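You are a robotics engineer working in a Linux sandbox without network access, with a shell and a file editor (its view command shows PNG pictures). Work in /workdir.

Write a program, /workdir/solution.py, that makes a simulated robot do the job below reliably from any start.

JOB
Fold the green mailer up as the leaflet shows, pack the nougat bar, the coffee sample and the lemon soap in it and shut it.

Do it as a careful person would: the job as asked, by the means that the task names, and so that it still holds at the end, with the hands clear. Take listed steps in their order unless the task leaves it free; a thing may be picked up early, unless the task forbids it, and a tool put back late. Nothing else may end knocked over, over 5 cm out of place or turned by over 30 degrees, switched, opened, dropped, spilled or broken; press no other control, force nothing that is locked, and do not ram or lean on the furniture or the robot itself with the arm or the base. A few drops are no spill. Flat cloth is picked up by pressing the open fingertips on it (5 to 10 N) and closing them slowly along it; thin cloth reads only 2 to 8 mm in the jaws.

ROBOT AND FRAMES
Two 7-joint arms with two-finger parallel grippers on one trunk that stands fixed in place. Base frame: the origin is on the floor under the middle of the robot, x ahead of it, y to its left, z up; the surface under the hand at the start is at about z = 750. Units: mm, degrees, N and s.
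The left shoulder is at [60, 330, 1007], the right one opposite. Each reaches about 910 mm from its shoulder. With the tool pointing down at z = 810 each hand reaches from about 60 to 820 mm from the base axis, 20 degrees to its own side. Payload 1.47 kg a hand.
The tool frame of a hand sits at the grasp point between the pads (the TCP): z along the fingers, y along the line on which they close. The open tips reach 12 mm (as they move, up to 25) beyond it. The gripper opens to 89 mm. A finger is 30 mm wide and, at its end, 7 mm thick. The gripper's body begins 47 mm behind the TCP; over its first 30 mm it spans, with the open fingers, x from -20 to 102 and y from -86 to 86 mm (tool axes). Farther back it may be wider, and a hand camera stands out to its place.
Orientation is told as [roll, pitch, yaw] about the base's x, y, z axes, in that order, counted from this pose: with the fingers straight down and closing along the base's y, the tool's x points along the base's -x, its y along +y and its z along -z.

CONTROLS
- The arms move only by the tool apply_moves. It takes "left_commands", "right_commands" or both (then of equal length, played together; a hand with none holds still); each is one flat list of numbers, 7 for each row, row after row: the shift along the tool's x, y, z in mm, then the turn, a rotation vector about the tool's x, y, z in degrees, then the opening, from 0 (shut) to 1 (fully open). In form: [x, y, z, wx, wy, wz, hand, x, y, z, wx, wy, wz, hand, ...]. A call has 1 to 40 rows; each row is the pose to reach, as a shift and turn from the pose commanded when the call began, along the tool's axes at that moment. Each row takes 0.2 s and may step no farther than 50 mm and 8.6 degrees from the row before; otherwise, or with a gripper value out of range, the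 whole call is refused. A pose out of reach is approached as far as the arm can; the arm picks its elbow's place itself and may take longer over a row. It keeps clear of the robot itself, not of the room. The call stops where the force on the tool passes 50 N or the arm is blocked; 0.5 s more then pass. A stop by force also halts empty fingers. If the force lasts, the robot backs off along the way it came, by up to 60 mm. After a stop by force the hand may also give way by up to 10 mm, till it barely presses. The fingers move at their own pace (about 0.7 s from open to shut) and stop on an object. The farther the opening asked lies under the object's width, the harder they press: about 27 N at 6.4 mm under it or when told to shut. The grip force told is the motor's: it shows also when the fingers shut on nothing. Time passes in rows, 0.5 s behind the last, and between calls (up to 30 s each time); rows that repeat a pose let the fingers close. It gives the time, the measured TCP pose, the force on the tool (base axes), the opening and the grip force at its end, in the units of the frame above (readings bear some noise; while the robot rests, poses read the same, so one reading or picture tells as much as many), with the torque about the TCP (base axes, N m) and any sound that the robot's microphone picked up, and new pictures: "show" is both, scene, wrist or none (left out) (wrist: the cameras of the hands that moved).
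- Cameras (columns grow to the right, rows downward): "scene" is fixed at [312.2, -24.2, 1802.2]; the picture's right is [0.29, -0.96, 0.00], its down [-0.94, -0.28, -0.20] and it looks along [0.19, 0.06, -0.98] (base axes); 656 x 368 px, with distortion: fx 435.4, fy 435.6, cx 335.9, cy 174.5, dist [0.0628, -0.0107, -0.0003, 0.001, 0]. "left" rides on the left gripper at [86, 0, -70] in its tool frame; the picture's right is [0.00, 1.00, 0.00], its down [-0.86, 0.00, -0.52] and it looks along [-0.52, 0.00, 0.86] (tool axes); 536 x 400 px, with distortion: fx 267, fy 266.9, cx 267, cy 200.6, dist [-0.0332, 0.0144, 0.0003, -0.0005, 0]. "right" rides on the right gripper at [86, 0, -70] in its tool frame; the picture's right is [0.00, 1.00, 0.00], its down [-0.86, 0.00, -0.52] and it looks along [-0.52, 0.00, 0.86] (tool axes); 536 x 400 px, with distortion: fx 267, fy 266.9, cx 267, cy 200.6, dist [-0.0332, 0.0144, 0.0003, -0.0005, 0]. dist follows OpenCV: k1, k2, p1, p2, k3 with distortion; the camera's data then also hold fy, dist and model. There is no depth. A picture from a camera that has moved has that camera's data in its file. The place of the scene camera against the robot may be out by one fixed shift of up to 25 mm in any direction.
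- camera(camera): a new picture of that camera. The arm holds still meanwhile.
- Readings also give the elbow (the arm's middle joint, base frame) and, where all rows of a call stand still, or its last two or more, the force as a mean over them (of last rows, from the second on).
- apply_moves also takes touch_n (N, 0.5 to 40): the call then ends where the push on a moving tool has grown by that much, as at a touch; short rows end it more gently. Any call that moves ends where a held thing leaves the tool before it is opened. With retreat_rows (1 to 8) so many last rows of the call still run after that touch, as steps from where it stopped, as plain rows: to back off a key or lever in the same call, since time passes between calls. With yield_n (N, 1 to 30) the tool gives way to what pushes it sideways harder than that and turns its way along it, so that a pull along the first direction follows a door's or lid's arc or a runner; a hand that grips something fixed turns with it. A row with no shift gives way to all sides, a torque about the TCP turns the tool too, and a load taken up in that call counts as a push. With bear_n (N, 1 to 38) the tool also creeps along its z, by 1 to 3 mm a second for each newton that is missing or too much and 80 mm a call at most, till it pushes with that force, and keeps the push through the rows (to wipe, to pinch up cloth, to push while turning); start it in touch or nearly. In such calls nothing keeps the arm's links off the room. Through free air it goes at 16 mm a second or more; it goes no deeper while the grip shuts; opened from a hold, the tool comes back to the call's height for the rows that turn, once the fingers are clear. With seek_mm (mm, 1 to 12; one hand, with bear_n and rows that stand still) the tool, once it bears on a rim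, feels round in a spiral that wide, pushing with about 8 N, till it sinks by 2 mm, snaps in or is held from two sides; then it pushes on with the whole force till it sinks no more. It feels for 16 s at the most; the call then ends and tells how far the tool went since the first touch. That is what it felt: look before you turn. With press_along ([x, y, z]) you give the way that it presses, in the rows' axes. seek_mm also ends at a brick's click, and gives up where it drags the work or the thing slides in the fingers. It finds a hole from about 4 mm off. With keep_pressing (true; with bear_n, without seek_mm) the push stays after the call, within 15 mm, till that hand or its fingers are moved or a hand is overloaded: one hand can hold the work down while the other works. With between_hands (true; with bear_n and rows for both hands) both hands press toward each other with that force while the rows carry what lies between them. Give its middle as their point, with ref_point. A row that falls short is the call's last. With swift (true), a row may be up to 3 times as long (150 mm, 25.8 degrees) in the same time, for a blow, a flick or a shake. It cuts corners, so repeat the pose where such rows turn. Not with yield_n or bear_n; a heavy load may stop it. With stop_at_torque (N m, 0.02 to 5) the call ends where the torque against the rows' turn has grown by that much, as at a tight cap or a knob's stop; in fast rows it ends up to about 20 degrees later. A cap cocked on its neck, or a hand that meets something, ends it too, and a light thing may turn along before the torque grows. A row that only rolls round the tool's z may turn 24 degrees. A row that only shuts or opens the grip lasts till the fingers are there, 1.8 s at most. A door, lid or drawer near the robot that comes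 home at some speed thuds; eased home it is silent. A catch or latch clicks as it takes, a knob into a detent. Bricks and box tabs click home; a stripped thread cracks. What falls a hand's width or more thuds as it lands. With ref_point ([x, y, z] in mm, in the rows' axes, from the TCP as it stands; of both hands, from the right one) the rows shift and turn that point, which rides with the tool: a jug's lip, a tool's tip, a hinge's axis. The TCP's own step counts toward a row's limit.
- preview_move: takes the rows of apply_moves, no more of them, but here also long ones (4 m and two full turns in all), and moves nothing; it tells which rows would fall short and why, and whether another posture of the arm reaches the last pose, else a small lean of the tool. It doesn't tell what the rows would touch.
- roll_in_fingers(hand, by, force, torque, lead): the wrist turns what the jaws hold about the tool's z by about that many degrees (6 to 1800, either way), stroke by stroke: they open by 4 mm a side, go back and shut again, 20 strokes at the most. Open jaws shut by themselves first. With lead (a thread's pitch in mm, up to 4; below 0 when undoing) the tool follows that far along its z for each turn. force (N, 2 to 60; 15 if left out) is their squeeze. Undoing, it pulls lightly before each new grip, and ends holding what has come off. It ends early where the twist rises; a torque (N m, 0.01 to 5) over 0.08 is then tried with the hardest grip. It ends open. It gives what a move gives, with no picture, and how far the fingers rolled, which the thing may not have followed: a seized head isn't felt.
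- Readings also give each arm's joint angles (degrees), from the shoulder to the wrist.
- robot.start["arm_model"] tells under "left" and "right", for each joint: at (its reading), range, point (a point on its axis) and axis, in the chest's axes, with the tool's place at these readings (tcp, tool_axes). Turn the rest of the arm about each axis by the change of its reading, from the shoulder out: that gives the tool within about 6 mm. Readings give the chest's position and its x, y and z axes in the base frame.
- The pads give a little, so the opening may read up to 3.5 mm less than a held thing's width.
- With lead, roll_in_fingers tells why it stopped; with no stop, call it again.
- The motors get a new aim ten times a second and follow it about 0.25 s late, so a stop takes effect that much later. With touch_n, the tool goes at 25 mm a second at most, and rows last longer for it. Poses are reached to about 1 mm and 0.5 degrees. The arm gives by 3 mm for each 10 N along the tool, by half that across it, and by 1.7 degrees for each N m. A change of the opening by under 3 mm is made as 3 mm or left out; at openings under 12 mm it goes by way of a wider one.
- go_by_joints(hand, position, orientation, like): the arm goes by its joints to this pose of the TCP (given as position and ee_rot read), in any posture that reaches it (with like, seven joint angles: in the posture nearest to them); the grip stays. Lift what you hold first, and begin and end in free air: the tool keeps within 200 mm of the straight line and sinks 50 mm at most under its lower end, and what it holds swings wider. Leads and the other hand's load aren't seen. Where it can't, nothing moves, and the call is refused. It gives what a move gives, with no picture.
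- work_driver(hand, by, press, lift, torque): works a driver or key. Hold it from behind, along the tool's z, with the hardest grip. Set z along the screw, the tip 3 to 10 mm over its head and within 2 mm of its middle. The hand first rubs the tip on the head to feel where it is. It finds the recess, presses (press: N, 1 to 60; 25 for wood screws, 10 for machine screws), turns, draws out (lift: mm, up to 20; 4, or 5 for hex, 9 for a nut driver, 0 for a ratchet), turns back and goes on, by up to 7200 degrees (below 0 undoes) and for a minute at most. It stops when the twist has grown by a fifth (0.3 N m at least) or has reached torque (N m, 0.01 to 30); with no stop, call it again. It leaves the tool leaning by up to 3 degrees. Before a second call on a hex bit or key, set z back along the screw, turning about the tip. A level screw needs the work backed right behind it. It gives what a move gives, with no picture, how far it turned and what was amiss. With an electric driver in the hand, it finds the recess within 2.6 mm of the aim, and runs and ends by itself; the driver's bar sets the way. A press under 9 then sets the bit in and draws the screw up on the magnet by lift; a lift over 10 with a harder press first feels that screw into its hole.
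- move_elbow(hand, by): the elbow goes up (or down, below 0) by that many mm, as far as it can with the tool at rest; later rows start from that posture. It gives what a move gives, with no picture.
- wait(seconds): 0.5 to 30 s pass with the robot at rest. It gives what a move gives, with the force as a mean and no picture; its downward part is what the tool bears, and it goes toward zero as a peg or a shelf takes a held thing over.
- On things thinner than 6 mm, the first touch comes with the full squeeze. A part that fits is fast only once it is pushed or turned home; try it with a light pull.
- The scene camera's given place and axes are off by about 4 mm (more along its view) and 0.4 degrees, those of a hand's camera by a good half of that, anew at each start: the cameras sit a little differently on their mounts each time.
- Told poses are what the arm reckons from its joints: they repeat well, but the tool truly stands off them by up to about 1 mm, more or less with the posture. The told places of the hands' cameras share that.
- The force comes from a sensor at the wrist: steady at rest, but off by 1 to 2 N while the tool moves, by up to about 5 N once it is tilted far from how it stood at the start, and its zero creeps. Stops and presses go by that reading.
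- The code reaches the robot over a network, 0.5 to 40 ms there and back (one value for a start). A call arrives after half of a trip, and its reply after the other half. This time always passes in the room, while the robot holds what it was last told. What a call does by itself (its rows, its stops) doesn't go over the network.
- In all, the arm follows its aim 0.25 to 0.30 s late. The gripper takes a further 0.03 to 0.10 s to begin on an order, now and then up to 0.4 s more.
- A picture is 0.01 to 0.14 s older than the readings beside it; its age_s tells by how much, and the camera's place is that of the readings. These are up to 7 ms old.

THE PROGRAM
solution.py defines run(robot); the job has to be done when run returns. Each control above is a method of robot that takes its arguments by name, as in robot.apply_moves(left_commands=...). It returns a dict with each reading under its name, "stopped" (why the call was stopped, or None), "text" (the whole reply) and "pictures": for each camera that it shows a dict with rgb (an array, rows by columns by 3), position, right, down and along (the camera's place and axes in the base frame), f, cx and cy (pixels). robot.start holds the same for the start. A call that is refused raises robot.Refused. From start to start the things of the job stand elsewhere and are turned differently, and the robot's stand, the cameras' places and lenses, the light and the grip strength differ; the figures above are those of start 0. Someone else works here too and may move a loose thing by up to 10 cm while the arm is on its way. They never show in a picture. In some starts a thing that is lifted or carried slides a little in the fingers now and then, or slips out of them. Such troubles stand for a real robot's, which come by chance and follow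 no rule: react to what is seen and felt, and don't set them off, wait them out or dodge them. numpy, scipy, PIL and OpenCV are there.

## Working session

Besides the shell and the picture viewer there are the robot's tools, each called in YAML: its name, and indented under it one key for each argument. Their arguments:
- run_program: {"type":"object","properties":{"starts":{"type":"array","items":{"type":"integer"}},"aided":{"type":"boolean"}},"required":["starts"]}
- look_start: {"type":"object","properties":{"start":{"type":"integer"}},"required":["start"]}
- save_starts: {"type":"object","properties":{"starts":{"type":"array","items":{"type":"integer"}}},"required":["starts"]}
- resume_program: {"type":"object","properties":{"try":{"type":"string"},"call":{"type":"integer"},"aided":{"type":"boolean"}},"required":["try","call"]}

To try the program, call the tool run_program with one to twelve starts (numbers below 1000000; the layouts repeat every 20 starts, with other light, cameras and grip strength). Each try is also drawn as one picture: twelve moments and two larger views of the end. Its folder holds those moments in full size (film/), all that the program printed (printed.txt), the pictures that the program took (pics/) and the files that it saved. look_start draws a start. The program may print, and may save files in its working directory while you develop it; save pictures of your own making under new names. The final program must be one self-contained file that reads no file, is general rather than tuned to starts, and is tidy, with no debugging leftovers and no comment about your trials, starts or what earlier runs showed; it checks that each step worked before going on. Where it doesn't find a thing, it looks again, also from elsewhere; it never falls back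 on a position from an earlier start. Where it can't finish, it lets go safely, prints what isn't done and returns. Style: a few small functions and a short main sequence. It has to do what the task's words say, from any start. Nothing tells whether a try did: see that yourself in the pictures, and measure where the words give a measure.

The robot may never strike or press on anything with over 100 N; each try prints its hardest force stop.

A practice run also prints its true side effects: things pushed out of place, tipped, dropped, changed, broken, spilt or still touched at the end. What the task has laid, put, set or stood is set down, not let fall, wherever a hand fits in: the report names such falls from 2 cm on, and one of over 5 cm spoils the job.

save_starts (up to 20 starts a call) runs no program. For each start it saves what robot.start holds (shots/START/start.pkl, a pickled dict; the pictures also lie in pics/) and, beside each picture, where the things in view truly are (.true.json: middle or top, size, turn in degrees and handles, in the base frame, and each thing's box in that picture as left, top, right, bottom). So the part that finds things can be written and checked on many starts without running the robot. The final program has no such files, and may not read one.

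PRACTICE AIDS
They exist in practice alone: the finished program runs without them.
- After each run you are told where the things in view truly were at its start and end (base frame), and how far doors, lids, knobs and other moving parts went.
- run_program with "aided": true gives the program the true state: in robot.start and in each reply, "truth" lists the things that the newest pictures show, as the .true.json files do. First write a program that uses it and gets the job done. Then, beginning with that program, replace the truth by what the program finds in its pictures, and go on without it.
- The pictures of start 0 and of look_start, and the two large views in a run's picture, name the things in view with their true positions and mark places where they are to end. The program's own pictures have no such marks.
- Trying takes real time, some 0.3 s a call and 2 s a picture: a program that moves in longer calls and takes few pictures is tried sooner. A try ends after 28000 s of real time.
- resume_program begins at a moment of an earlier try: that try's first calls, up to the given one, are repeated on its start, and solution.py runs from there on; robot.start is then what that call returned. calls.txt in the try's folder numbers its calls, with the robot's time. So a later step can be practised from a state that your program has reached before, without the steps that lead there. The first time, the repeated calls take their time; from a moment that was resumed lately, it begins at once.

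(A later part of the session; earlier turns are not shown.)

run_program:
  starts: [120,121,122,123,124,125,126,127,128,129]

```text
start 120: the program ran to its end; ended at 950 s after 370 calls; force stops 0; side effects: none; picture: runs/100_start120/film.png
truly, at the start (base frame, mm): green mailer middle [433.0, 37.0, 751.0], turned -125.0 degrees; nougat bar middle [454.0, 427.0, 767.0], turned -165.0 degrees; green mailer inside top [436.0, 35.0, 753.0], turned -125.0 degrees; coffee sample middle [655.0, -264.0, 767.0], turned 125.0 degrees; lemon soap middle [583.0, -322.0, 767.0], turned 134.0 degrees; right sample board middle [620.0, -292.0, 754.0], turned 129.0 degrees; green mailer right lid wing middle [519.0, -148.0, 751.0], turned to 0.0 degrees (shut 90.0, open 0.0); green mailer left front ear middle [428.0, 182.0, 751.0], turned to -0.0 degrees (shut 90.0, open 0.0); green mailer left outer wall middle [503.0, 138.0, 751.0], turned to -0.0 degrees (shut 90.0, open 0.0); green mailer left wall top middle [521.0, 165.0, 751.0], turned to 0.0 degrees (shut 90.0, open 0.0); green mailer front wall middle [361.0, 87.0, 751.0], turned to 0.0 degrees (shut 90.0, open 0.0); green mailer left inner wall middle [539.0, 191.0, 751.0], turned to 0.0 degrees (shut 90.0, open 0.0); green mailer left back ear middle [570.0, 84.0, 751.0], turned to 0.0 degrees (shut 90.0, open 0.0); green mailer right back ear middle [438.0, -107.0, 751.0], turned to 0.0 degrees (shut 90.0, open 0.0); green mailer back wall middle [506.0, -13.0, 751.0], turned to -0.0 degrees (shut 90.0, open 0.0); green mailer tuck flap middle [645.0, -109.0, 751.0], turned to -0.0 degrees (shut 90.0, open 0.0)
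truly, at the end (base frame, mm): green mailer right wall top middle [401.0, -93.0, 810.0], turned to 86.3 degrees (shut 90.0, open 0.0); green mailer left wall top middle [401.0, 87.0, 810.0], turned to 86.7 degrees (shut 90.0, open 0.0); green mailer right outer wall middle [401.0, -97.0, 781.0], turned to 89.5 degrees (shut 90.0, open 0.0); green mailer right lid wing middle [400.0, -83.0, 788.0], turned to 96.6 degrees (shut 90.0, open 0.0); green mailer left outer wall middle [401.0, 91.0, 781.0], turned to 89.5 degrees (shut 90.0, open 0.0); green mailer right inner wall middle [401.0, -89.0, 781.0], turned to 93.0 degrees (shut 90.0, open 0.0); green mailer left lid wing middle [400.0, 77.0, 788.0], turned to 96.6 degrees (shut 90.0, open 0.0); green mailer left inner wall middle [401.0, 83.0, 781.0], turned to 92.6 degrees (shut 90.0, open 0.0); left sample board middle [455.0, 427.0, 754.0], turned -168.0 degrees; right sample board middle [620.0, -292.0, 754.0], turned 129.0 degrees; green mailer lid middle [401.0, -3.0, 809.0], turned to 89.6 degrees (shut 90.0, open 0.0); green mailer back wall middle [459.0, -3.0, 781.0], turned to 91.1 degrees (shut 90.0, open 0.0); green mailer tuck flap middle [344.0, -3.0, 782.0], turned to 90.0 degrees (shut 90.0, open 0.0); green mailer front wall middle [341.0, -3.0, 780.0], turned to 89.2 degrees (shut 90.0, open 0.0)
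truly, parts that move: green mailer right lid wing turns from 90 (shut) to 0 (open) degrees: 0 at the start, 0 to 167.1 on the way, 96.6 at the end; green mailer left front ear turns from 90 (shut) to 0 (open) degrees: -0 at the start, -76.4 to 158.7 on the way, 89.5 at the end; green mailer left outer wall turns from 90 (shut) to 0 (open) degrees: -0 at the start, -0 to 90.5 on the way, 89.5 at the end; green mailer left wall top turns from 90 (shut) to 0 (open) degrees: 0 at the start, 0 to 91.7 on the way, 86.7 at the end; green mailer front wall turns from 90 (shut) to 0 (open) degrees: 0 at the start, 0 to 161.6 on the way, 89.2 at the end; green mailer left inner wall turns from 90 (shut) to 0 (open) degrees: 0 at the start, 0 to 123.2 on the way, 92.6 at the end; green mailer left back ear turns from 90 (shut) to 0 (open) degrees: 0 at the start, -78.2 to 157.2 on the way, 89.5 at the end; green mailer right back ear turns from 90 (shut) to 0 (open) degrees: 0 at the start, -78.2 to 156.7 on the way, 89.5 at the end

start 121: the program ran to its end; ended at 959 s after 384 calls; force stops 1, the hardest at 50 N; side effects: none; picture: runs/100_start121/film.png
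truly, at the start (base frame, mm): green mailer middle [401.0, 0.0, 751.0], turned -90.0 degrees; nougat bar middle [548.0, 311.0, 767.0], turned -42.0 degrees; green mailer inside top [405.0, 0.0, 753.0], turned -90.0 degrees; coffee sample middle [522.0, -328.0, 767.0], turned -6.0 degrees; lemon soap middle [524.0, -236.0, 767.0], turned 3.0 degrees; green mailer left wall top middle [402.0, 155.0, 751.0], turned to 0.0 degrees (shut 90.0, open 0.0); green mailer left outer wall middle [401.0, 123.0, 751.0], turned to -0.0 degrees (shut 90.0, open 0.0); green mailer left inner wall middle [402.0, 187.0, 751.0], turned to 0.0 degrees (shut 90.0, open 0.0); green mailer left back ear middle [488.0, 116.0, 751.0], turned to 0.0 degrees (shut 90.0, open 0.0); green mailer right inner wall middle [401.0, -186.0, 751.0], turned to 0.0 degrees (shut 90.0, open 0.0); green mailer right wall top middle [401.0, -154.0, 751.0], turned to 0.0 degrees (shut 90.0, open 0.0); green mailer left front ear middle [315.0, 117.0, 751.0], turned to -0.0 degrees (shut 90.0, open 0.0); green mailer right outer wall middle [401.0, -122.0, 751.0], turned to -0.0 degrees (shut 90.0, open 0.0); green mailer left lid wing middle [577.0, 104.0, 751.0], turned to 0.0 degrees (shut 90.0, open 0.0); green mailer right back ear middle [488.0, -116.0, 751.0], turned to 0.0 degrees (shut 90.0, open 0.0); green mailer back wall middle [489.0, 0.0, 751.0], turned to -0.0 degrees (shut 90.0, open 0.0)
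truly, at the end (base frame, mm): green mailer middle [403.0, 0.0, 751.0], turned -90.0 degrees; green mailer right wall top middle [403.0, -90.0, 810.0], turned to 84.4 degrees (shut 90.0, open 0.0); green mailer left wall top middle [402.0, 90.0, 810.0], turned to 87.2 degrees (shut 90.0, open 0.0); right sample board middle [525.0, -283.0, 754.0], turned -2.0 degrees; left sample board middle [548.0, 311.0, 754.0], turned -45.0 degrees; green mailer right outer wall middle [403.0, -94.0, 781.0], turned to 89.5 degrees (shut 90.0, open 0.0); green mailer left outer wall middle [402.0, 94.0, 781.0], turned to 89.5 degrees (shut 90.0, open 0.0); green mailer right inner wall middle [403.0, -86.0, 782.0], turned to 94.9 degrees (shut 90.0, open 0.0); green mailer right lid wing middle [403.0, -78.0, 787.0], turned to 99.5 degrees (shut 90.0, open 0.0); green mailer left lid wing middle [402.0, 79.0, 787.0], turned to 98.7 degrees (shut 90.0, open 0.0); green mailer left inner wall middle [402.0, 86.0, 781.0], turned to 92.1 degrees (shut 90.0, open 0.0); green mailer lid middle [403.0, 0.0, 808.0], turned to 90.2 degrees (shut 90.0, open 0.0); green mailer back wall middle [461.0, 0.0, 781.0], turned to 91.1 degrees (shut 90.0, open 0.0); green mailer tuck flap middle [346.0, 0.0, 781.0], turned to 89.4 degrees (shut 90.0, open 0.0); green mailer front wall middle [343.0, 0.0, 780.0], turned to 89.2 degrees (shut 90.0, open 0.0)
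truly, parts that move: green mailer left wall top turns from 90 (shut) to 0 (open) degrees: 0 at the start, 0 to 91.1 on the way, 87.2 at the end; green mailer left outer wall turns from 90 (shut) to 0 (open) degrees: -0 at the start, -0 to 90.5 on the way, 89.5 at the end; green mailer left inner wall turns from 90 (shut) to 0 (open) degrees: 0 at the start, 0 to 120.8 on the way, 92.1 at the end; green mailer left back ear turns from 90 (shut) to 0 (open) degrees: 0 at the start, -77.6 to 155.3 on the way, 89.5 at the end; green mailer right inner wall turns from 90 (shut) to 0 (open) degrees: 0 at the start, 0 to 135.9 on the way, 94.9 at the end; green mailer right wall top turns from 90 (shut) to 0 (open) degrees: 0 at the start, 0 to 89.8 on the way, 84.4 at the end; green mailer left front ear turns from 90 (shut) to 0 (open) degrees: -0 at the start, -75.9 to 158 on the way, 89.5 at the end; green mailer right outer wall turns from 90 (shut) to 0 (open) degrees: -0 at the start, -0 to 90.6 on the way, 89.5 at the end
shut: stopped in row 8 (left hand): the held thing left the tool; the commanded pose is now the measured one

start 122: the program ran to its end; ended at 925 s after 360 calls; force stops 0; side effects: none; picture: runs/100_start122/film.png
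truly, at the start (base frame, mm): green mailer middle [397.0, 13.0, 751.0], turned -89.0 degrees; nougat bar middle [477.0, 359.0, 767.0], turned -48.0 degrees; green mailer inside top [401.0, 13.0, 753.0], turned -89.0 degrees; coffee sample middle [454.0, -311.0, 767.0], turned -43.0 degrees; lemon soap middle [512.0, -239.0, 767.0], turned -34.0 degrees; green mailer left lid wing middle [571.0, 119.0, 751.0], turned to 0.0 degrees (shut 90.0, open 0.0); green mailer left back ear middle [482.0, 131.0, 751.0], turned to 0.0 degrees (shut 90.0, open 0.0); mailer leaflet middle [778.0, 71.0, 883.0], turned -91.0 degrees; green mailer lid middle [572.0, 16.0, 751.0], turned to -0.0 degrees (shut 90.0, open 0.0); left sample board middle [477.0, 359.0, 754.0], turned -51.0 degrees; green mailer left inner wall middle [394.0, 200.0, 751.0], turned to 0.0 degrees (shut 90.0, open 0.0); green mailer left wall top middle [395.0, 168.0, 751.0], turned to 0.0 degrees (shut 90.0, open 0.0); green mailer tuck flap middle [654.0, 17.0, 751.0], turned to -0.0 degrees (shut 90.0, open 0.0); green mailer left outer wall middle [395.0, 136.0, 751.0], turned to -0.0 degrees (shut 90.0, open 0.0); green mailer back wall middle [485.0, 15.0, 751.0], turned to -0.0 degrees (shut 90.0, open 0.0); green mailer right inner wall middle [400.0, -173.0, 751.0], turned to 0.0 degrees (shut 90.0, open 0.0)
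truly, at the end (base frame, mm): right sample board middle [483.0, -276.0, 754.0], turned -39.0 degrees; green mailer right wall top middle [402.0, -92.0, 810.0], turned to 87.6 degrees (shut 90.0, open 0.0); green mailer left wall top middle [402.0, 89.0, 810.0], turned to 84.3 degrees (shut 90.0, open 0.0); left sample board middle [478.0, 359.0, 754.0], turned -51.0 degrees; green mailer right outer wall middle [402.0, -95.0, 781.0], turned to 89.5 degrees (shut 90.0, open 0.0); green mailer left outer wall middle [402.0, 92.0, 781.0], turned to 89.5 degrees (shut 90.0, open 0.0); green mailer right lid wing middle [402.0, -81.0, 788.0], turned to 95.9 degrees (shut 90.0, open 0.0); green mailer right inner wall middle [402.0, -88.0, 781.0], turned to 91.7 degrees (shut 90.0, open 0.0); green mailer left lid wing middle [402.0, 78.0, 788.0], turned to 96.8 degrees (shut 90.0, open 0.0); green mailer left inner wall middle [402.0, 85.0, 782.0], turned to 94.9 degrees (shut 90.0, open 0.0); green mailer lid middle [403.0, -1.0, 809.0], turned to 89.2 degrees (shut 90.0, open 0.0); green mailer back wall middle [461.0, -1.0, 781.0], turned to 91.1 degrees (shut 90.0, open 0.0); green mailer tuck flap middle [346.0, -1.0, 783.0], turned to 90.4 degrees (shut 90.0, open 0.0); green mailer front wall middle [343.0, -1.0, 780.0], turned to 89.3 degrees (shut 90.0, open 0.0); mailer leaflet middle [778.0, 71.0, 883.0], turned -91.0 degrees
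truly, parts that move: green mailer left lid wing turns from 90 (shut) to 0 (open) degrees: 0 at the start, -0.2 to 166 on the way, 96.8 at the end; green mailer left back ear turns from 90 (shut) to 0 (open) degrees: 0 at the start, -77.9 to 157.6 on the way, 89.5 at the end; green mailer lid turns from 90 (shut) to 0 (open) degrees: -0 at the start, -73.2 to 89.2 on the way, 89.2 at the end; green mailer left inner wall turns from 90 (shut) to 0 (open) degrees: 0 at the start, 0 to 136.6 on the way, 94.9 at the end; green mailer left wall top turns from 90 (shut) to 0 (open) degrees: 0 at the start, 0 to 89.6 on the way, 84.3 at the end; green mailer tuck flap turns from 90 (shut) to 0 (open) degrees: -0 at the start, -2.2 to 127.9 on the way, 90.4 at the end; green mailer left outer wall turns from 90 (shut) to 0 (open) degrees: -0 at the start, -0.1 to 90.6 on the way, 89.5 at the end; green mailer back wall turns from 90 (shut) to 0 (open) degrees: -0 at the start, -0 to 162.8 on the way, 91.1 at the end

start 123: the program ran to its end; ended at 930 s after 363 calls; force stops 0; side effects: none; picture: runs/100_start123/film.png
truly, at the start (base frame, mm): green mailer middle [473.0, 60.0, 751.0], turned -96.0 degrees; nougat bar middle [563.0, 379.0, 767.0], turned -112.0 degrees; green mailer inside top [477.0, 60.0, 753.0], turned -96.0 degrees; coffee sample middle [548.0, -242.0, 767.0], turned -128.0 degrees; lemon soap middle [624.0, -293.0, 767.0], turned -119.0 degrees; green mailer left front ear middle [398.0, 184.0, 751.0], turned to -0.0 degrees (shut 90.0, open 0.0); green mailer left outer wall middle [485.0, 182.0, 751.0], turned to -0.0 degrees (shut 90.0, open 0.0); green mailer left wall top middle [488.0, 214.0, 751.0],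 turned to 0.0 degrees (shut 90.0, open 0.0); green mailer left inner wall middle [491.0, 246.0, 751.0], turned to 0.0 degrees (shut 90.0, open 0.0); green mailer right inner wall middle [455.0, -126.0, 751.0], turned to 0.0 degrees (shut 90.0, open 0.0); green mailer right wall top middle [458.0, -94.0, 751.0], turned to 0.0 degrees (shut 90.0, open 0.0); green mailer front wall middle [386.0, 69.0, 751.0], turned to 0.0 degrees (shut 90.0, open 0.0); green mailer right outer wall middle [461.0, -62.0, 751.0], turned to -0.0 degrees (shut 90.0, open 0.0); green mailer left back ear middle [571.0, 167.0, 751.0], turned to 0.0 degrees (shut 90.0, open 0.0); green mailer right front ear middle [376.0, -47.0, 751.0], turned to -0.0 degrees (shut 90.0, open 0.0); green mailer right back ear middle [548.0, -64.0, 751.0], turned to 0.0 degrees (shut 90.0, open 0.0)
truly, at the end (base frame, mm): green mailer right wall top middle [399.0, -90.0, 810.0], turned to 85.8 degrees (shut 90.0, open 0.0); green mailer left wall top middle [400.0, 90.0, 810.0], turned to 87.2 degrees (shut 90.0, open 0.0); green mailer right outer wall middle [399.0, -94.0, 781.0], turned to 89.5 degrees (shut 90.0, open 0.0); green mailer left outer wall middle [400.0, 93.0, 781.0], turned to 89.5 degrees (shut 90.0, open 0.0); green mailer right lid wing middle [399.0, -80.0, 788.0], turned to 96.4 degrees (shut 90.0, open 0.0); green mailer left lid wing middle [399.0, 79.0, 788.0], turned to 96.7 degrees (shut 90.0, open 0.0); green mailer right inner wall middle [399.0, -86.0, 781.0], turned to 93.5 degrees (shut 90.0, open 0.0); green mailer left inner wall middle [400.0, 86.0, 781.0], turned to 92.1 degrees (shut 90.0, open 0.0); right sample board middle [585.0, -267.0, 754.0], turned -124.0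 degrees; left sample board middle [563.0, 379.0, 754.0], turned -115.0 degrees; green mailer lid middle [400.0, 0.0, 809.0], turned to 89.3 degrees (shut 90.0, open 0.0); green mailer back wall middle [458.0, 0.0, 781.0], turned to 91.1 degrees (shut 90.0, open 0.0); green mailer tuck flap middle [343.0, 0.0, 783.0], turned to 90.3 degrees (shut 90.0, open 0.0); green mailer front wall middle [340.0, 0.0, 780.0], turned to 89.3 degrees (shut 90.0, open 0.0)
truly, parts that move: green mailer left front ear turns from 90 (shut) to 0 (open) degrees: -0 at the start, -78.1 to 155.7 on the way, 89.5 at the end; green mailer left outer wall turns from 90 (shut) to 0 (open) degrees: -0 at the start, -0 to 90.6 on the way, 89.5 at the end; green mailer left wall top turns from 90 (shut) to 0 (open) degrees: 0 at the start, 0 to 89.4 on the way, 87.2 at the end; green mailer left inner wall turns from 90 (shut) to 0 (open) degrees: 0 at the start, 0 to 135.9 on the way, 92.1 at the end; green mailer right inner wall turns from 90 (shut) to 0 (open) degrees: 0 at the start, 0 to 121.8 on the way, 93.5 at the end; green mailer right wall top turns from 90 (shut) to 0 (open) degrees: 0 at the start, 0 to 91.4 on the way, 85.8 at the end; green mailer front wall turns from 90 (shut) to 0 (open) degrees: 0 at the start, 0 to 161.8 on the way, 89.3 at the end; green mailer right outer wall turns from 90 (shut) to 0 (open) degrees: -0 at the start, -0 to 90.5 on the way, 89.5 at the end

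start 124: the program ran to its end; ended at 957 s after 371 calls; force stops 0; side effects: none; picture: runs/100_start124/film.png
truly, at the start (base frame, mm): green mailer middle [495.0, 72.0, 751.0], turned -56.0 degrees; nougat bar middle [657.0, 424.0, 767.0], turned -16.0 degrees; green mailer inside top [498.0, 74.0, 753.0], turned -56.0 degrees; coffee sample middle [544.0, -314.0, 767.0], turned -38.0 degrees; lemon soap middle [595.0, -238.0, 767.0], turned -29.0 degrees; green mailer right front ear middle [487.0, -73.0, 751.0], turned to -0.0 degrees (shut 90.0, open 0.0); right sample board middle [569.0, -277.0, 754.0], turned -34.0 degrees; green mailer left inner wall middle [391.0, 227.0, 751.0], turned to 0.0 degrees (shut 90.0, open 0.0); green mailer left wall top middle [409.0, 201.0, 751.0], turned to 0.0 degrees (shut 90.0, open 0.0); green mailer left outer wall middle [427.0, 174.0, 751.0], turned to -0.0 degrees (shut 90.0, open 0.0); green mailer left back ear middle [502.0, 217.0, 751.0], turned to 0.0 degrees (shut 90.0, open 0.0); green mailer right inner wall middle [599.0, -83.0, 751.0], turned to 0.0 degrees (shut 90.0, open 0.0); green mailer right wall top middle [581.0, -57.0, 751.0], turned to 0.0 degrees (shut 90.0, open 0.0); green mailer left front ear middle [358.0, 120.0, 751.0], turned to -0.0 degrees (shut 90.0, open 0.0); green mailer front wall middle [422.0, 23.0, 751.0], turned to 0.0 degrees (shut 90.0, open 0.0); green mailer right outer wall middle [563.0, -30.0, 751.0], turned to -0.0 degrees (shut 90.0, open 0.0)
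truly, at the end (base frame, mm): green mailer left wall top middle [403.0, 91.0, 810.0], turned to 87.4 degrees (shut 90.0, open 0.0); green mailer right wall top middle [402.0, -89.0, 810.0], turned to 83.5 degrees (shut 90.0, open 0.0); right sample board middle [570.0, -283.0, 754.0], turned -34.0 degrees; green mailer left outer wall middle [403.0, 94.0, 781.0], turned to 89.5 degrees (shut 90.0, open 0.0); green mailer right outer wall middle [402.0, -93.0, 781.0], turned to 89.6 degrees (shut 90.0, open 0.0); green mailer left lid wing middle [402.0, 80.0, 789.0], turned to 96.6 degrees (shut 90.0, open 0.0); green mailer right lid wing middle [402.0, -79.0, 789.0], turned to 96.1 degrees (shut 90.0, open 0.0); green mailer left inner wall middle [403.0, 87.0, 781.0], turned to 91.9 degrees (shut 90.0, open 0.0); green mailer right inner wall middle [402.0, -86.0, 782.0], turned to 95.8 degrees (shut 90.0, open 0.0); green mailer lid middle [403.0, 1.0, 810.0], turned to 88.6 degrees (shut 90.0, open 0.0); green mailer back wall middle [461.0, 1.0, 781.0], turned to 91.2 degrees (shut 90.0, open 0.0); green mailer tuck flap middle [346.0, 1.0, 784.0], turned to 91.0 degrees (shut 90.0, open 0.0); green mailer front wall middle [343.0, 1.0, 780.0], turned to 89.2 degrees (shut 90.0, open 0.0); left sample board middle [658.0, 424.0, 754.0], turned -19.0 degrees
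truly, parts that move: green mailer right front ear turns from 90 (shut) to 0 (open) degrees: -0 at the start, -75.3 to 157.8 on the way, 89.5 at the end; green mailer left inner wall turns from 90 (shut) to 0 (open) degrees: 0 at the start, 0 to 121.3 on the way, 91.9 at the end; green mailer left wall top turns from 90 (shut) to 0 (open) degrees: 0 at the start, 0 to 91 on the way, 87.4 at the end; green mailer left outer wall turns from 90 (shut) to 0 (open) degrees: -0 at the start, -0 to 90.4 on the way, 89.5 at the end; green mailer left back ear turns from 90 (shut) to 0 (open) degrees: 0 at the start, -78.8 to 156.8 on the way, 89.5 at the end; green mailer right inner wall turns from 90 (shut) to 0 (open) degrees: 0 at the start, 0 to 136.6 on the way, 95.8 at the end; green mailer right wall top turns from 90 (shut) to 0 (open) degrees: 0 at the start, 0 to 88.9 on the way, 83.5 at the end; green mailer left front ear turns from 90 (shut) to 0 (open) degrees: -0 at the start, -75.3 to 155.8 on the way, 89.5 at the end

start 125: the program ran to its end; ended at 971 s after 389 calls; force stops 0; side effects: none; picture: runs/100_start125/film.png
truly, at the start (base frame, mm): green mailer middle [374.0, -45.0, 751.0], turned -73.0 degrees; nougat bar middle [554.0, 358.0, 767.0], turned -115.0 degrees; green mailer inside top [377.0, -44.0, 753.0], turned -73.0 degrees; coffee sample middle [410.0, -319.0, 767.0], turned 179.0 degrees; lemon soap middle [415.0, -410.0, 767.0], turned -172.0 degrees; green mailer left back ear middle [424.0, 91.0, 751.0], turned to 0.0 degrees (shut 90.0, open 0.0); green mailer left lid wing middle [512.0, 104.0, 751.0], turned to 0.0 degrees (shut 90.0, open 0.0); green mailer left outer wall middle [339.0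, 73.0, 751.0], turned to -0.0 degrees (shut 90.0, open 0.0); green mailer left wall top middle [329.0, 104.0, 751.0], turned to 0.0 degrees (shut 90.0, open 0.0); green mailer left inner wall middle [320.0, 134.0, 751.0], turned to 0.0 degrees (shut 90.0, open 0.0); green mailer back wall middle [458.0, -20.0, 751.0], turned to -0.0 degrees (shut 90.0, open 0.0); green mailer lid middle [541.0, 5.0, 751.0], turned to -0.0 degrees (shut 90.0, open 0.0); green mailer tuck flap middle [620.0, 29.0, 751.0], turned to -0.0 degrees (shut 90.0, open 0.0); green mailer left front ear middle [257.0, 42.0, 751.0], turned to -0.0 degrees (shut 90.0, open 0.0); green mailer right inner wall middle [427.0, -224.0, 751.0], turned to 0.0 degrees (shut 90.0, open 0.0); green mailer right wall top middle [418.0, -193.0, 751.0], turned to 0.0 degrees (shut 90.0, open 0.0)
truly, at the end (base frame, mm): green mailer middle [400.0, 0.0, 751.0], turned -91.0 degrees; green mailer right wall top middle [399.0, -90.0, 810.0], turned to 85.8 degrees (shut 90.0, open 0.0); green mailer left wall top middle [401.0, 90.0, 810.0], turned to 86.8 degrees (shut 90.0, open 0.0); right sample board middle [414.0, -364.0, 754.0], turned -177.0 degrees; green mailer right outer wall middle [399.0, -94.0, 781.0], turned to 89.5 degrees (shut 90.0, open 0.0); green mailer left outer wall middle [401.0, 93.0, 781.0], turned to 89.5 degrees (shut 90.0, open 0.0); green mailer right lid wing middle [399.0, -80.0, 788.0], turned to 97.0 degrees (shut 90.0, open 0.0); green mailer left lid wing middle [400.0, 78.0, 788.0], turned to 99.1 degrees (shut 90.0, open 0.0); green mailer right inner wall middle [400.0, -87.0, 781.0], turned to 93.5 degrees (shut 90.0, open 0.0); green mailer left inner wall middle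 [401.0, 86.0, 781.0], turned to 92.5 degrees (shut 90.0, open 0.0); left sample board middle [554.0, 359.0, 754.0], turned -118.0 degrees; green mailer lid middle [401.0, 0.0, 809.0], turned to 89.4 degrees (shut 90.0, open 0.0); green mailer back wall middle [459.0, -1.0, 781.0], turned to 91.2 degrees (shut 90.0, open 0.0); green mailer tuck flap middle [344.0, 0.0, 783.0], turned to 90.2 degrees (shut 90.0, open 0.0); green mailer front wall middle [341.0, 0.0, 780.0], turned to 89.2 degrees (shut 90.0, open 0.0)
truly, parts that move: green mailer left back ear turns from 90 (shut) to 0 (open) degrees: 0 at the start, -77.3 to 158 on the way, 89.5 at the end; green mailer left lid wing turns from 90 (shut) to 0 (open) degrees: 0 at the start, -0.7 to 170.2 on the way, 99.1 at the end; green mailer left outer wall turns from 90 (shut) to 0 (open) degrees: -0 at the start, -0 to 90.6 on the way, 89.5 at the end; green mailer left wall top turns from 90 (shut) to 0 (open) degrees: 0 at the start, 0 to 90.2 on the way, 86.8 at the end; green mailer left inner wall turns from 90 (shut) to 0 (open) degrees: 0 at the start, 0 to 136.1 on the way, 92.5 at the end; green mailer back wall turns from 90 (shut) to 0 (open) degrees: -0 at the start, -0 to 162.7 on the way, 91.2 at the end; green mailer lid turns from 90 (shut) to 0 (open) degrees: -0 at the start, -70 to 89.4 on the way, 89.4 at the end; green mailer tuck flap turns from 90 (shut) to 0 (open) degrees: -0 at the start, -2.3 to 116.5 on the way, 90.2 at the end

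start 126: the program ran to its end; ended at 935 s after 364 calls; force stops 0; side effects: none; picture: runs/100_start126/film.png
truly, at the start (base frame, mm): green mailer middle [421.0, 24.0, 751.0], turned -83.0 degrees; nougat bar middle [586.0, 359.0, 767.0], turned -164.0 degrees; green mailer inside top [425.0, 25.0, 753.0], turned -83.0 degrees; coffee sample middle [582.0, -306.0, 767.0], turned 167.0 degrees; lemon soap middle [568.0, -397.0, 767.0], turned 176.0 degrees; green mailer left outer wall middle [405.0, 146.0, 751.0], turned to -0.0 degrees (shut 90.0, open 0.0); green mailer left back ear middle [492.0, 151.0, 751.0], turned to 0.0 degrees (shut 90.0, open 0.0); green mailer left wall top middle [401.0, 178.0, 751.0], turned to 0.0 degrees (shut 90.0, open 0.0); green mailer left inner wall middle [397.0, 209.0, 751.0], turned to 0.0 degrees (shut 90.0, open 0.0); green mailer left front ear middle [320.0, 128.0, 751.0], turned to -0.0 degrees (shut 90.0, open 0.0); green mailer back wall middle [508.0, 36.0, 751.0], turned to -0.0 degrees (shut 90.0, open 0.0); green mailer left lid wing middle [582.0, 150.0, 751.0], turned to 0.0 degrees (shut 90.0, open 0.0); green mailer front wall middle [334.0, 13.0, 751.0], turned to 0.0 degrees (shut 90.0, open 0.0); green mailer lid middle [594.0, 47.0, 751.0], turned to -0.0 degrees (shut 90.0, open 0.0); green mailer right inner wall middle [445.0, -161.0, 751.0], turned to 0.0 degrees (shut 90.0, open 0.0); green mailer right wall top middle [441.0, -129.0, 751.0], turned to 0.0 degrees (shut 90.0, open 0.0)
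truly, at the end (base frame, mm): green mailer right wall top middle [403.0, -92.0, 810.0], turned to 84.6 degrees (shut 90.0, open 0.0); green mailer left wall top middle [402.0, 89.0, 810.0], turned to 87.0 degrees (shut 90.0, open 0.0); green mailer right outer wall middle [403.0, -95.0, 781.0], turned to 89.5 degrees (shut 90.0, open 0.0); green mailer left outer wall middle [402.0, 92.0, 781.0], turned to 89.5 degrees (shut 90.0, open 0.0); green mailer right lid wing middle [402.0, -81.0, 787.0], turned to 98.0 degrees (shut 90.0, open 0.0); green mailer right inner wall middle [403.0, -88.0, 782.0], turned to 94.6 degrees (shut 90.0, open 0.0); green mailer left inner wall middle [402.0, 85.0, 781.0], turned to 92.3 degrees (shut 90.0, open 0.0); green mailer left lid wing middle [401.0, 77.0, 787.0], turned to 100.1 degrees (shut 90.0, open 0.0); right sample board middle [576.0, -350.0, 754.0], turned 171.0 degrees; left sample board middle [587.0, 359.0, 754.0], turned -167.0 degrees; green mailer lid middle [403.0, -2.0, 808.0], turned to 89.9 degrees (shut 90.0, open 0.0); green mailer back wall middle [461.0, -1.0, 781.0], turned to 91.1 degrees (shut 90.0, open 0.0); green mailer tuck flap middle [346.0, -2.0, 782.0], turned to 89.6 degrees (shut 90.0, open 0.0); green mailer front wall middle [343.0, -2.0, 780.0], turned to 89.2 degrees (shut 90.0, open 0.0)
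truly, parts that move: green mailer left outer wall turns from 90 (shut) to 0 (open) degrees: -0 at the start, -0 to 90.6 on the way, 89.5 at the end; green mailer left back ear turns from 90 (shut) to 0 (open) degrees: 0 at the start, -78.4 to 155.7 on the way, 89.5 at the end; green mailer left wall top turns from 90 (shut) to 0 (open) degrees: 0 at the start, 0 to 90.2 on the way, 87 at the end; green mailer left inner wall turns from 90 (shut) to 0 (open) degrees: 0 at the start, 0 to 136.3 on the way, 92.3 at the end; green mailer left front ear turns from 90 (shut) to 0 (open) degrees: -0 at the start, -78.1 to 157.6 on the way, 89.5 at the end; green mailer back wall turns from 90 (shut) to 0 (open) degrees: -0 at the start, -0 to 162.9 on the way, 91.1 at the end; green mailer left lid wing turns from 90 (shut) to 0 (open) degrees: 0 at the start, -0.2 to 172 on the way, 100.1 at the end; green mailer front wall turns from 90 (shut) to 0 (open) degrees: 0 at the start, 0 to 161.9 on the way, 89.2 at the end

start 127: the program ran to its end; ended at 930 s after 369 calls; force stops 0; side effects: none; picture: runs/100_start127/film.png
truly, at the start (base frame, mm): green mailer middle [430.0, -49.0, 751.0], turned -91.0 degrees; nougat bar middle [425.0, 345.0, 767.0], turned -65.0 degrees; green mailer inside top [434.0, -49.0, 753.0], turned -91.0 degrees; coffee sample middle [410.0, -419.0, 767.0], turned -102.0 degrees; lemon soap middle [501.0, -432.0, 767.0], turned -93.0 degrees; green mailer left outer wall middle [432.0, 74.0, 751.0], turned to -0.0 degrees (shut 90.0, open 0.0); green mailer left wall top middle [433.0, 106.0, 751.0], turned to 0.0 degrees (shut 90.0, open 0.0); green mailer left back ear middle [519.0, 66.0, 751.0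], turned to 0.0 degrees (shut 90.0, open 0.0); green mailer left inner wall middle [433.0, 138.0, 751.0], turned to 0.0 degrees (shut 90.0, open 0.0); green mailer left front ear middle [345.0, 68.0, 751.0], turned to -0.0 degrees (shut 90.0, open 0.0); green mailer back wall middle [519.0, -50.0, 751.0], turned to -0.0 degrees (shut 90.0, open 0.0); green mailer left lid wing middle [607.0, 52.0, 751.0], turned to 0.0 degrees (shut 90.0, open 0.0); green mailer front wall middle [343.0, -48.0, 751.0], turned to 0.0 degrees (shut 90.0, open 0.0); green mailer lid middle [605.0, -51.0, 751.0], turned to -0.0 degrees (shut 90.0, open 0.0); green mailer right outer wall middle [429.0, -171.0, 751.0], turned to -0.0 degrees (shut 90.0, open 0.0); green mailer right back ear middle [515.0, -166.0, 751.0], turned to 0.0 degrees (shut 90.0, open 0.0)
truly, at the end (base frame, mm): green mailer middle [402.0, 1.0, 751.0], turned -90.0 degrees; green mailer left wall top middle [402.0, 91.0, 810.0], turned to 86.8 degrees (shut 90.0, open 0.0); green mailer right wall top middle [402.0, -90.0, 810.0], turned to 85.6 degrees (shut 90.0, open 0.0); left sample board middle [425.0, 345.0, 754.0], turned -68.0 degrees; green mailer left outer wall middle [402.0, 94.0, 781.0], turned to 89.5 degrees (shut 90.0, open 0.0); green mailer right outer wall middle [402.0, -93.0, 781.0], turned to 89.5 degrees (shut 90.0, open 0.0); green mailer left lid wing middle [401.0, 79.0, 788.0], turned to 99.5 degrees (shut 90.0, open 0.0); green mailer right lid wing middle [401.0, -79.0, 788.0], turned to 97.4 degrees (shut 90.0, open 0.0); green mailer left inner wall middle [402.0, 87.0, 781.0], turned to 92.5 degrees (shut 90.0, open 0.0); green mailer right inner wall middle [402.0, -86.0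, 782.0], turned to 93.7 degrees (shut 90.0, open 0.0); right sample board middle [455.0, -426.0, 754.0], turned -98.0 degrees; green mailer lid middle [402.0, 1.0, 809.0], turned to 89.0 degrees (shut 90.0, open 0.0); green mailer back wall middle [460.0, 0.0, 781.0], turned to 91.2 degrees (shut 90.0, open 0.0); green mailer tuck flap middle [345.0, 1.0, 783.0], turned to 90.6 degrees (shut 90.0, open 0.0); green mailer front wall middle [342.0, 1.0, 780.0], turned to 89.1 degrees (shut 90.0, open 0.0)
truly, parts that move: green mailer left outer wall turns from 90 (shut) to 0 (open) degrees: -0 at the start, -0 to 90.6 on the way, 89.5 at the end; green mailer left wall top turns from 90 (shut) to 0 (open) degrees: 0 at the start, 0 to 90.2 on the way, 86.8 at the end; green mailer left back ear turns from 90 (shut) to 0 (open) degrees: 0 at the start, -78 to 156.1 on the way, 89.5 at the end; green mailer left inner wall turns from 90 (shut) to 0 (open) degrees: 0 at the start, 0 to 135.5 on the way, 92.5 at the end; green mailer left front ear turns from 90 (shut) to 0 (open) degrees: -0 at the start, -76.5 to 155.9 on the way, 89.5 at the end; green mailer back wall turns from 90 (shut) to 0 (open) degrees: -0 at the start, -0 to 162.8 on the way, 91.2 at the end; green mailer left lid wing turns from 90 (shut) to 0 (open) degrees: 0 at the start, -0.2 to 170.7 on the way, 99.5 at the end; green mailer front wall turns from 90 (shut) to 0 (open) degrees: 0 at the start, 0 to 161.7 on the way, 89.1 at the end

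start 128: the program ran to its end; ended at 929 s after 364 calls; force stops 0; side effects: none; picture: runs/100_start128/film.png
truly, at the start (base frame, mm): green mailer middle [415.0, 31.0, 751.0], turned -76.0 degrees; nougat bar middle [558.0, 364.0, 767.0], turned 176.0 degrees; green mailer inside top [419.0, 32.0, 753.0], turned -76.0 degrees; coffee sample middle [626.0, -290.0, 767.0], turned 152.0 degrees; lemon soap middle [589.0, -374.0, 767.0], turned 161.0 degrees; green mailer left back ear middle [471.0, 165.0, 751.0], turned to 0.0 degrees (shut 90.0, open 0.0); green mailer left outer wall middle [386.0, 150.0, 751.0], turned to -0.0 degrees (shut 90.0, open 0.0); green mailer left wall top middle [378.0, 181.0, 751.0], turned to 0.0 degrees (shut 90.0, open 0.0); green mailer back wall middle [501.0, 52.0, 751.0], turned to -0.0 degrees (shut 90.0, open 0.0); green mailer left inner wall middle [370.0, 212.0, 751.0], turned to 0.0 degrees (shut 90.0, open 0.0); green mailer left lid wing middle [561.0, 174.0, 751.0], turned to 0.0 degrees (shut 90.0, open 0.0); green mailer right inner wall middle [460.0, -150.0, 751.0], turned to 0.0 degrees (shut 90.0, open 0.0); green mailer left front ear middle [303.0, 123.0, 751.0], turned to -0.0 degrees (shut 90.0, open 0.0); green mailer lid middle [584.0, 73.0, 751.0], turned to -0.0 degrees (shut 90.0, open 0.0); green mailer right wall top middle [453.0, -119.0, 751.0], turned to 0.0 degrees (shut 90.0, open 0.0); green mailer front wall middle [330.0, 10.0, 751.0], turned to 0.0 degrees (shut 90.0, open 0.0)
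truly, at the end (base frame, mm): green mailer left wall top middle [401.0, 91.0, 810.0], turned to 86.7 degrees (shut 90.0, open 0.0); green mailer right wall top middle [400.0, -90.0, 810.0], turned to 84.8 degrees (shut 90.0, open 0.0); green mailer left outer wall middle [401.0, 94.0, 781.0], turned to 89.5 degrees (shut 90.0, open 0.0); green mailer right outer wall middle [400.0, -93.0, 781.0], turned to 89.5 degrees (shut 90.0, open 0.0); green mailer left lid wing middle [400.0, 80.0, 788.0], turned to 96.5 degrees (shut 90.0, open 0.0); green mailer right lid wing middle [399.0, -79.0, 788.0], turned to 96.7 degrees (shut 90.0, open 0.0); green mailer left inner wall middle [401.0, 87.0, 781.0], turned to 92.6 degrees (shut 90.0, open 0.0); green mailer right inner wall middle [400.0, -86.0, 782.0], turned to 94.5 degrees (shut 90.0, open 0.0); left sample board middle [558.0, 364.0, 754.0], turned 173.0 degrees; right sample board middle [609.0, -331.0, 754.0], turned 156.0 degrees; green mailer lid middle [401.0, 1.0, 809.0], turned to 88.8 degrees (shut 90.0, open 0.0); green mailer back wall middle [459.0, 0.0, 781.0], turned to 91.2 degrees (shut 90.0, open 0.0); green mailer tuck flap middle [344.0, 1.0, 784.0], turned to 90.8 degrees (shut 90.0, open 0.0); green mailer front wall middle [341.0, 1.0, 780.0], turned to 89.2 degrees (shut 90.0, open 0.0)
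truly, parts that move: green mailer left back ear turns from 90 (shut) to 0 (open) degrees: 0 at the start, -78.8 to 155 on the way, 89.5 at the end; green mailer left outer wall turns from 90 (shut) to 0 (open) degrees: -0 at the start, -0 to 90.5 on the way, 89.5 at the end; green mailer left wall top turns from 90 (shut) to 0 (open) degrees: 0 at the start, 0 to 90.2 on the way, 86.7 at the end; green mailer back wall turns from 90 (shut) to 0 (open) degrees: -0 at the start, -0 to 163.1 on the way, 91.2 at the end; green mailer left inner wall turns from 90 (shut) to 0 (open) degrees: 0 at the start, 0 to 123.1 on the way, 92.6 at the end; green mailer left lid wing turns from 90 (shut) to 0 (open) degrees: 0 at the start, 0 to 165.6 on the way, 96.5 at the end; green mailer right inner wall turns from 90 (shut) to 0 (open) degrees: 0 at the start, 0 to 135.4 on the way, 94.5 at the end; green mailer left front ear turns from 90 (shut) to 0 (open) degrees: -0 at the start, -77.1 to 160.5 on the way, 89.5 at the end

start 129: the program ran to its end; ended at 955 s after 371 calls; force stops 0; side effects: none; picture: runs/100_start129/film.png
truly, at the start (base frame, mm): green mailer middle [445.0, 29.0, 751.0], turned -70.0 degrees; nougat bar middle [620.0, 418.0, 767.0], turned -64.0 degrees; green mailer inside top [449.0, 31.0, 753.0], turned -70.0 degrees; coffee sample middle [537.0, -358.0, 767.0], turned 38.0 degrees; lemon soap middle [475.0, -290.0, 767.0], turned 47.0 degrees; green mailer left outer wall middle [403.0, 144.0, 751.0], turned to -0.0 degrees (shut 90.0, open 0.0); green mailer left wall top middle [392.0, 175.0, 751.0], turned to 0.0 degrees (shut 90.0, open 0.0); green mailer left back ear middle [487.0, 168.0, 751.0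], turned to 0.0 degrees (shut 90.0, open 0.0); green mailer left inner wall middle [381.0, 205.0, 751.0], turned to 0.0 degrees (shut 90.0, open 0.0); green mailer left front ear middle [324.0, 109.0, 751.0], turned to -0.0 degrees (shut 90.0, open 0.0); green mailer right front ear middle [403.0, -109.0, 751.0], turned to -0.0 degrees (shut 90.0, open 0.0); green mailer right inner wall middle [509.0, -146.0, 751.0], turned to 0.0 degrees (shut 90.0, open 0.0); green mailer left lid wing middle [574.0, 187.0, 751.0], turned to 0.0 degrees (shut 90.0, open 0.0); green mailer back wall middle [528.0, 60.0, 751.0], turned to -0.0 degrees (shut 90.0, open 0.0); green mailer right wall top middle [498.0, -116.0, 751.0], turned to 0.0 degrees (shut 90.0, open 0.0); green mailer right outer wall middle [487.0, -86.0, 751.0], turned to -0.0 degrees (shut 90.0, open 0.0)
truly, at the end (base frame, mm): green mailer left wall top middle [403.0, 90.0, 810.0], turned to 87.0 degrees (shut 90.0, open 0.0); green mailer right wall top middle [400.0, -90.0, 810.0], turned to 83.3 degrees (shut 90.0, open 0.0); right sample board middle [507.0, -325.0, 754.0], turned 42.0 degrees; green mailer left outer wall middle [403.0, 94.0, 781.0], turned to 89.5 degrees (shut 90.0, open 0.0); green mailer right outer wall middle [400.0, -93.0, 781.0], turned to 89.6 degrees (shut 90.0, open 0.0); green mailer left lid wing middle [402.0, 80.0, 788.0], turned to 96.5 degrees (shut 90.0, open 0.0); green mailer right lid wing middle [400.0, -79.0, 788.0], turned to 96.6 degrees (shut 90.0, open 0.0); green mailer left inner wall middle [403.0, 86.0, 781.0], turned to 92.3 degrees (shut 90.0, open 0.0); green mailer right inner wall middle [400.0, -86.0, 782.0], turned to 96.0 degrees (shut 90.0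, open 0.0); green mailer lid middle [402.0, 0.0, 809.0], turned to 89.4 degrees (shut 90.0, open 0.0); left sample board middle [620.0, 418.0, 754.0], turned -67.0 degrees; green mailer back wall middle [460.0, -1.0, 781.0], turned to 91.2 degrees (shut 90.0, open 0.0); green mailer tuck flap middle [345.0, 1.0, 783.0], turned to 90.2 degrees (shut 90.0, open 0.0); green mailer front wall middle [342.0, 1.0, 780.0], turned to 89.2 degrees (shut 90.0, open 0.0)
truly, parts that move: green mailer left outer wall turns from 90 (shut) to 0 (open) degrees: -0 at the start, -0 to 90.5 on the way, 89.5 at the end; green mailer left wall top turns from 90 (shut) to 0 (open) degrees: 0 at the start, 0 to 90.6 on the way, 87 at the end; green mailer left back ear turns from 90 (shut) to 0 (open) degrees: 0 at the start, -78.4 to 155.8 on the way, 89.5 at the end; green mailer left inner wall turns from 90 (shut) to 0 (open) degrees: 0 at the start, 0 to 121.2 on the way, 92.3 at the end; green mailer left front ear turns from 90 (shut) to 0 (open) degrees: -0 at the start, -77 to 158.7 on the way, 89.5 at the end; green mailer right front ear turns from 90 (shut) to 0 (open) degrees: -0 at the start, -77 to 157.2 on the way, 89.5 at the end; green mailer right inner wall turns from 90 (shut) to 0 (open) degrees: 0 at the start, 0 to 136.9 on the way, 96 at the end; green mailer left lid wing turns from 90 (shut) to 0 (open) degrees: 0 at the start, 0 to 165.4 on the way, 96.5 at the end
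The nougat bar is out of the fingers too soon.
```

```bash
cd /workdir && cmp solution.py dev/final_v3.py.txt && echo same && python3 -m py_compile solution.py && wc -l solution.py && ls runs | tail -12 && ls runs/100_start121 && cat runs/100_start121/printed.txt runs/100_start129/printed.txt
```

```text
same
1131 solution.py
099_start110
099_start111
100_start120
100_start121
100_start122
100_start123
100_start124
100_start125
100_start126
100_start127
100_start128
100_start129
calls.txt
film
film.png
pics
printed.txt
solution.py
shut: stopped in row 8 (left hand): the held thing left the tool; the commanded pose is now the measured one
The nougat bar is out of the fingers too soon.
```

View /workdir/runs/100_start121/film.png

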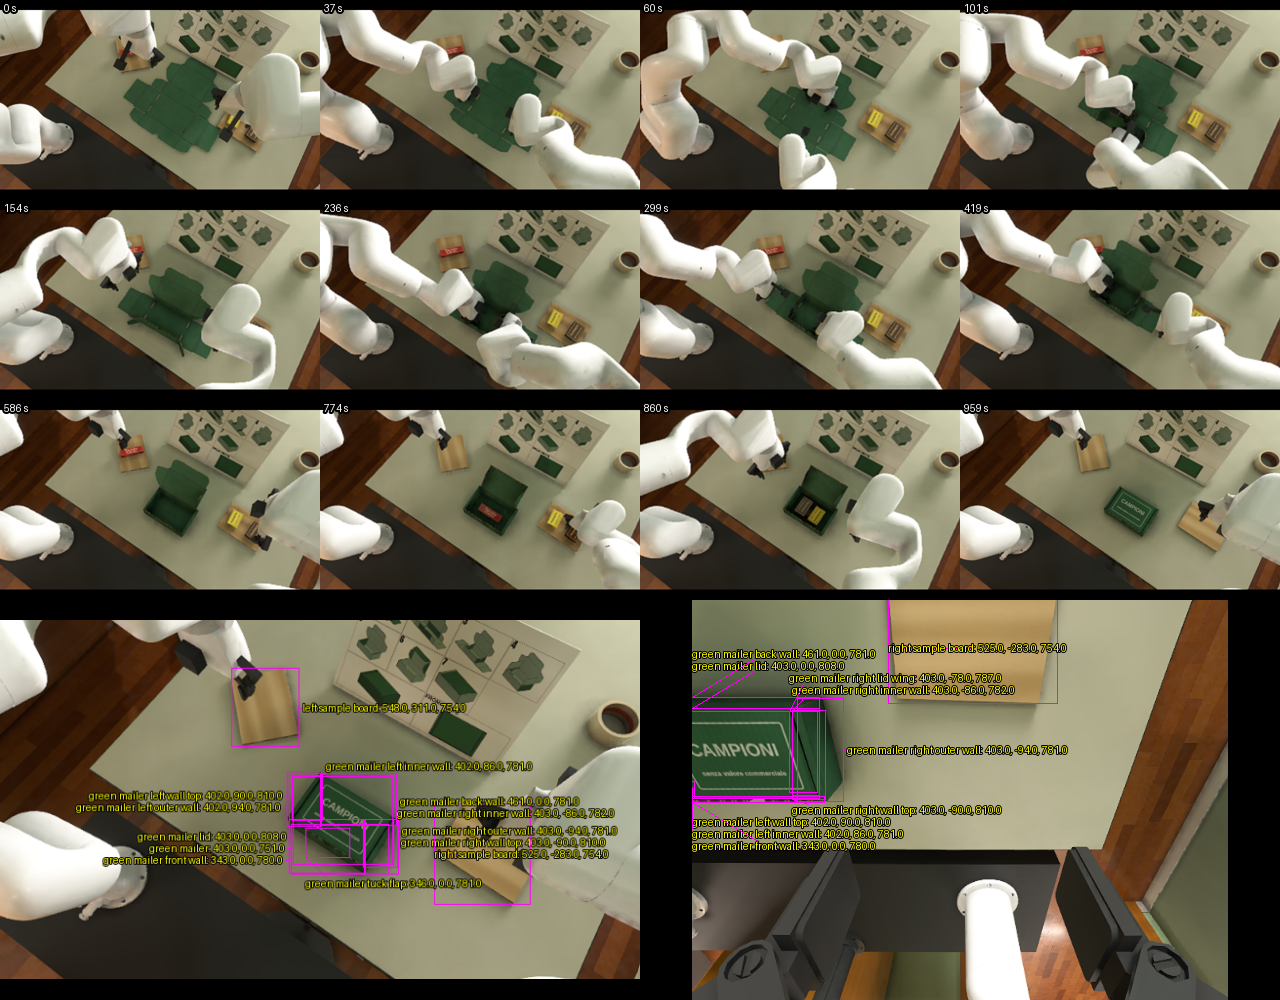

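View /workdir/runs/100_start129/film.png

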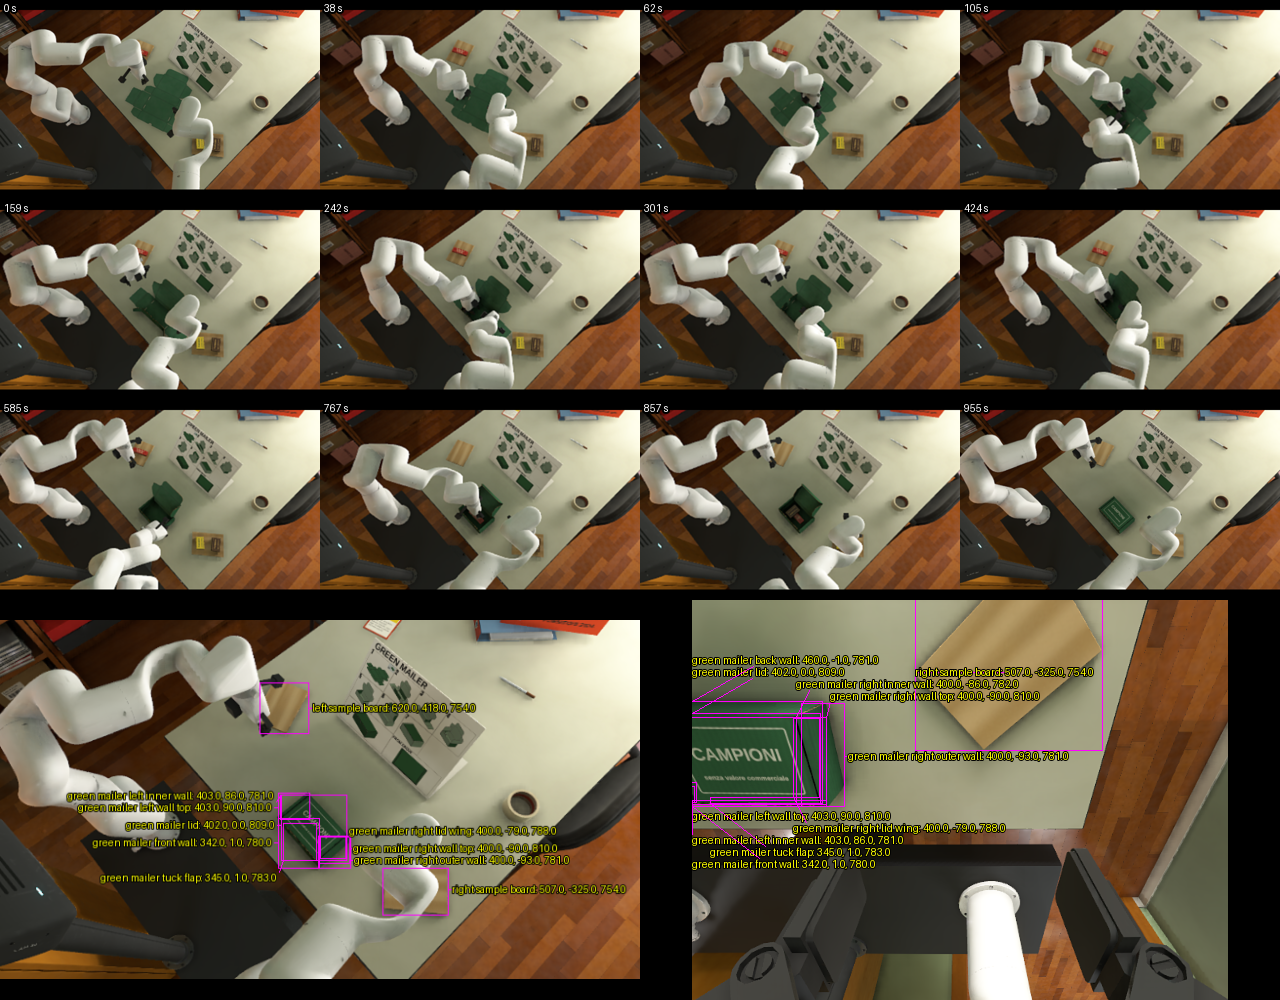

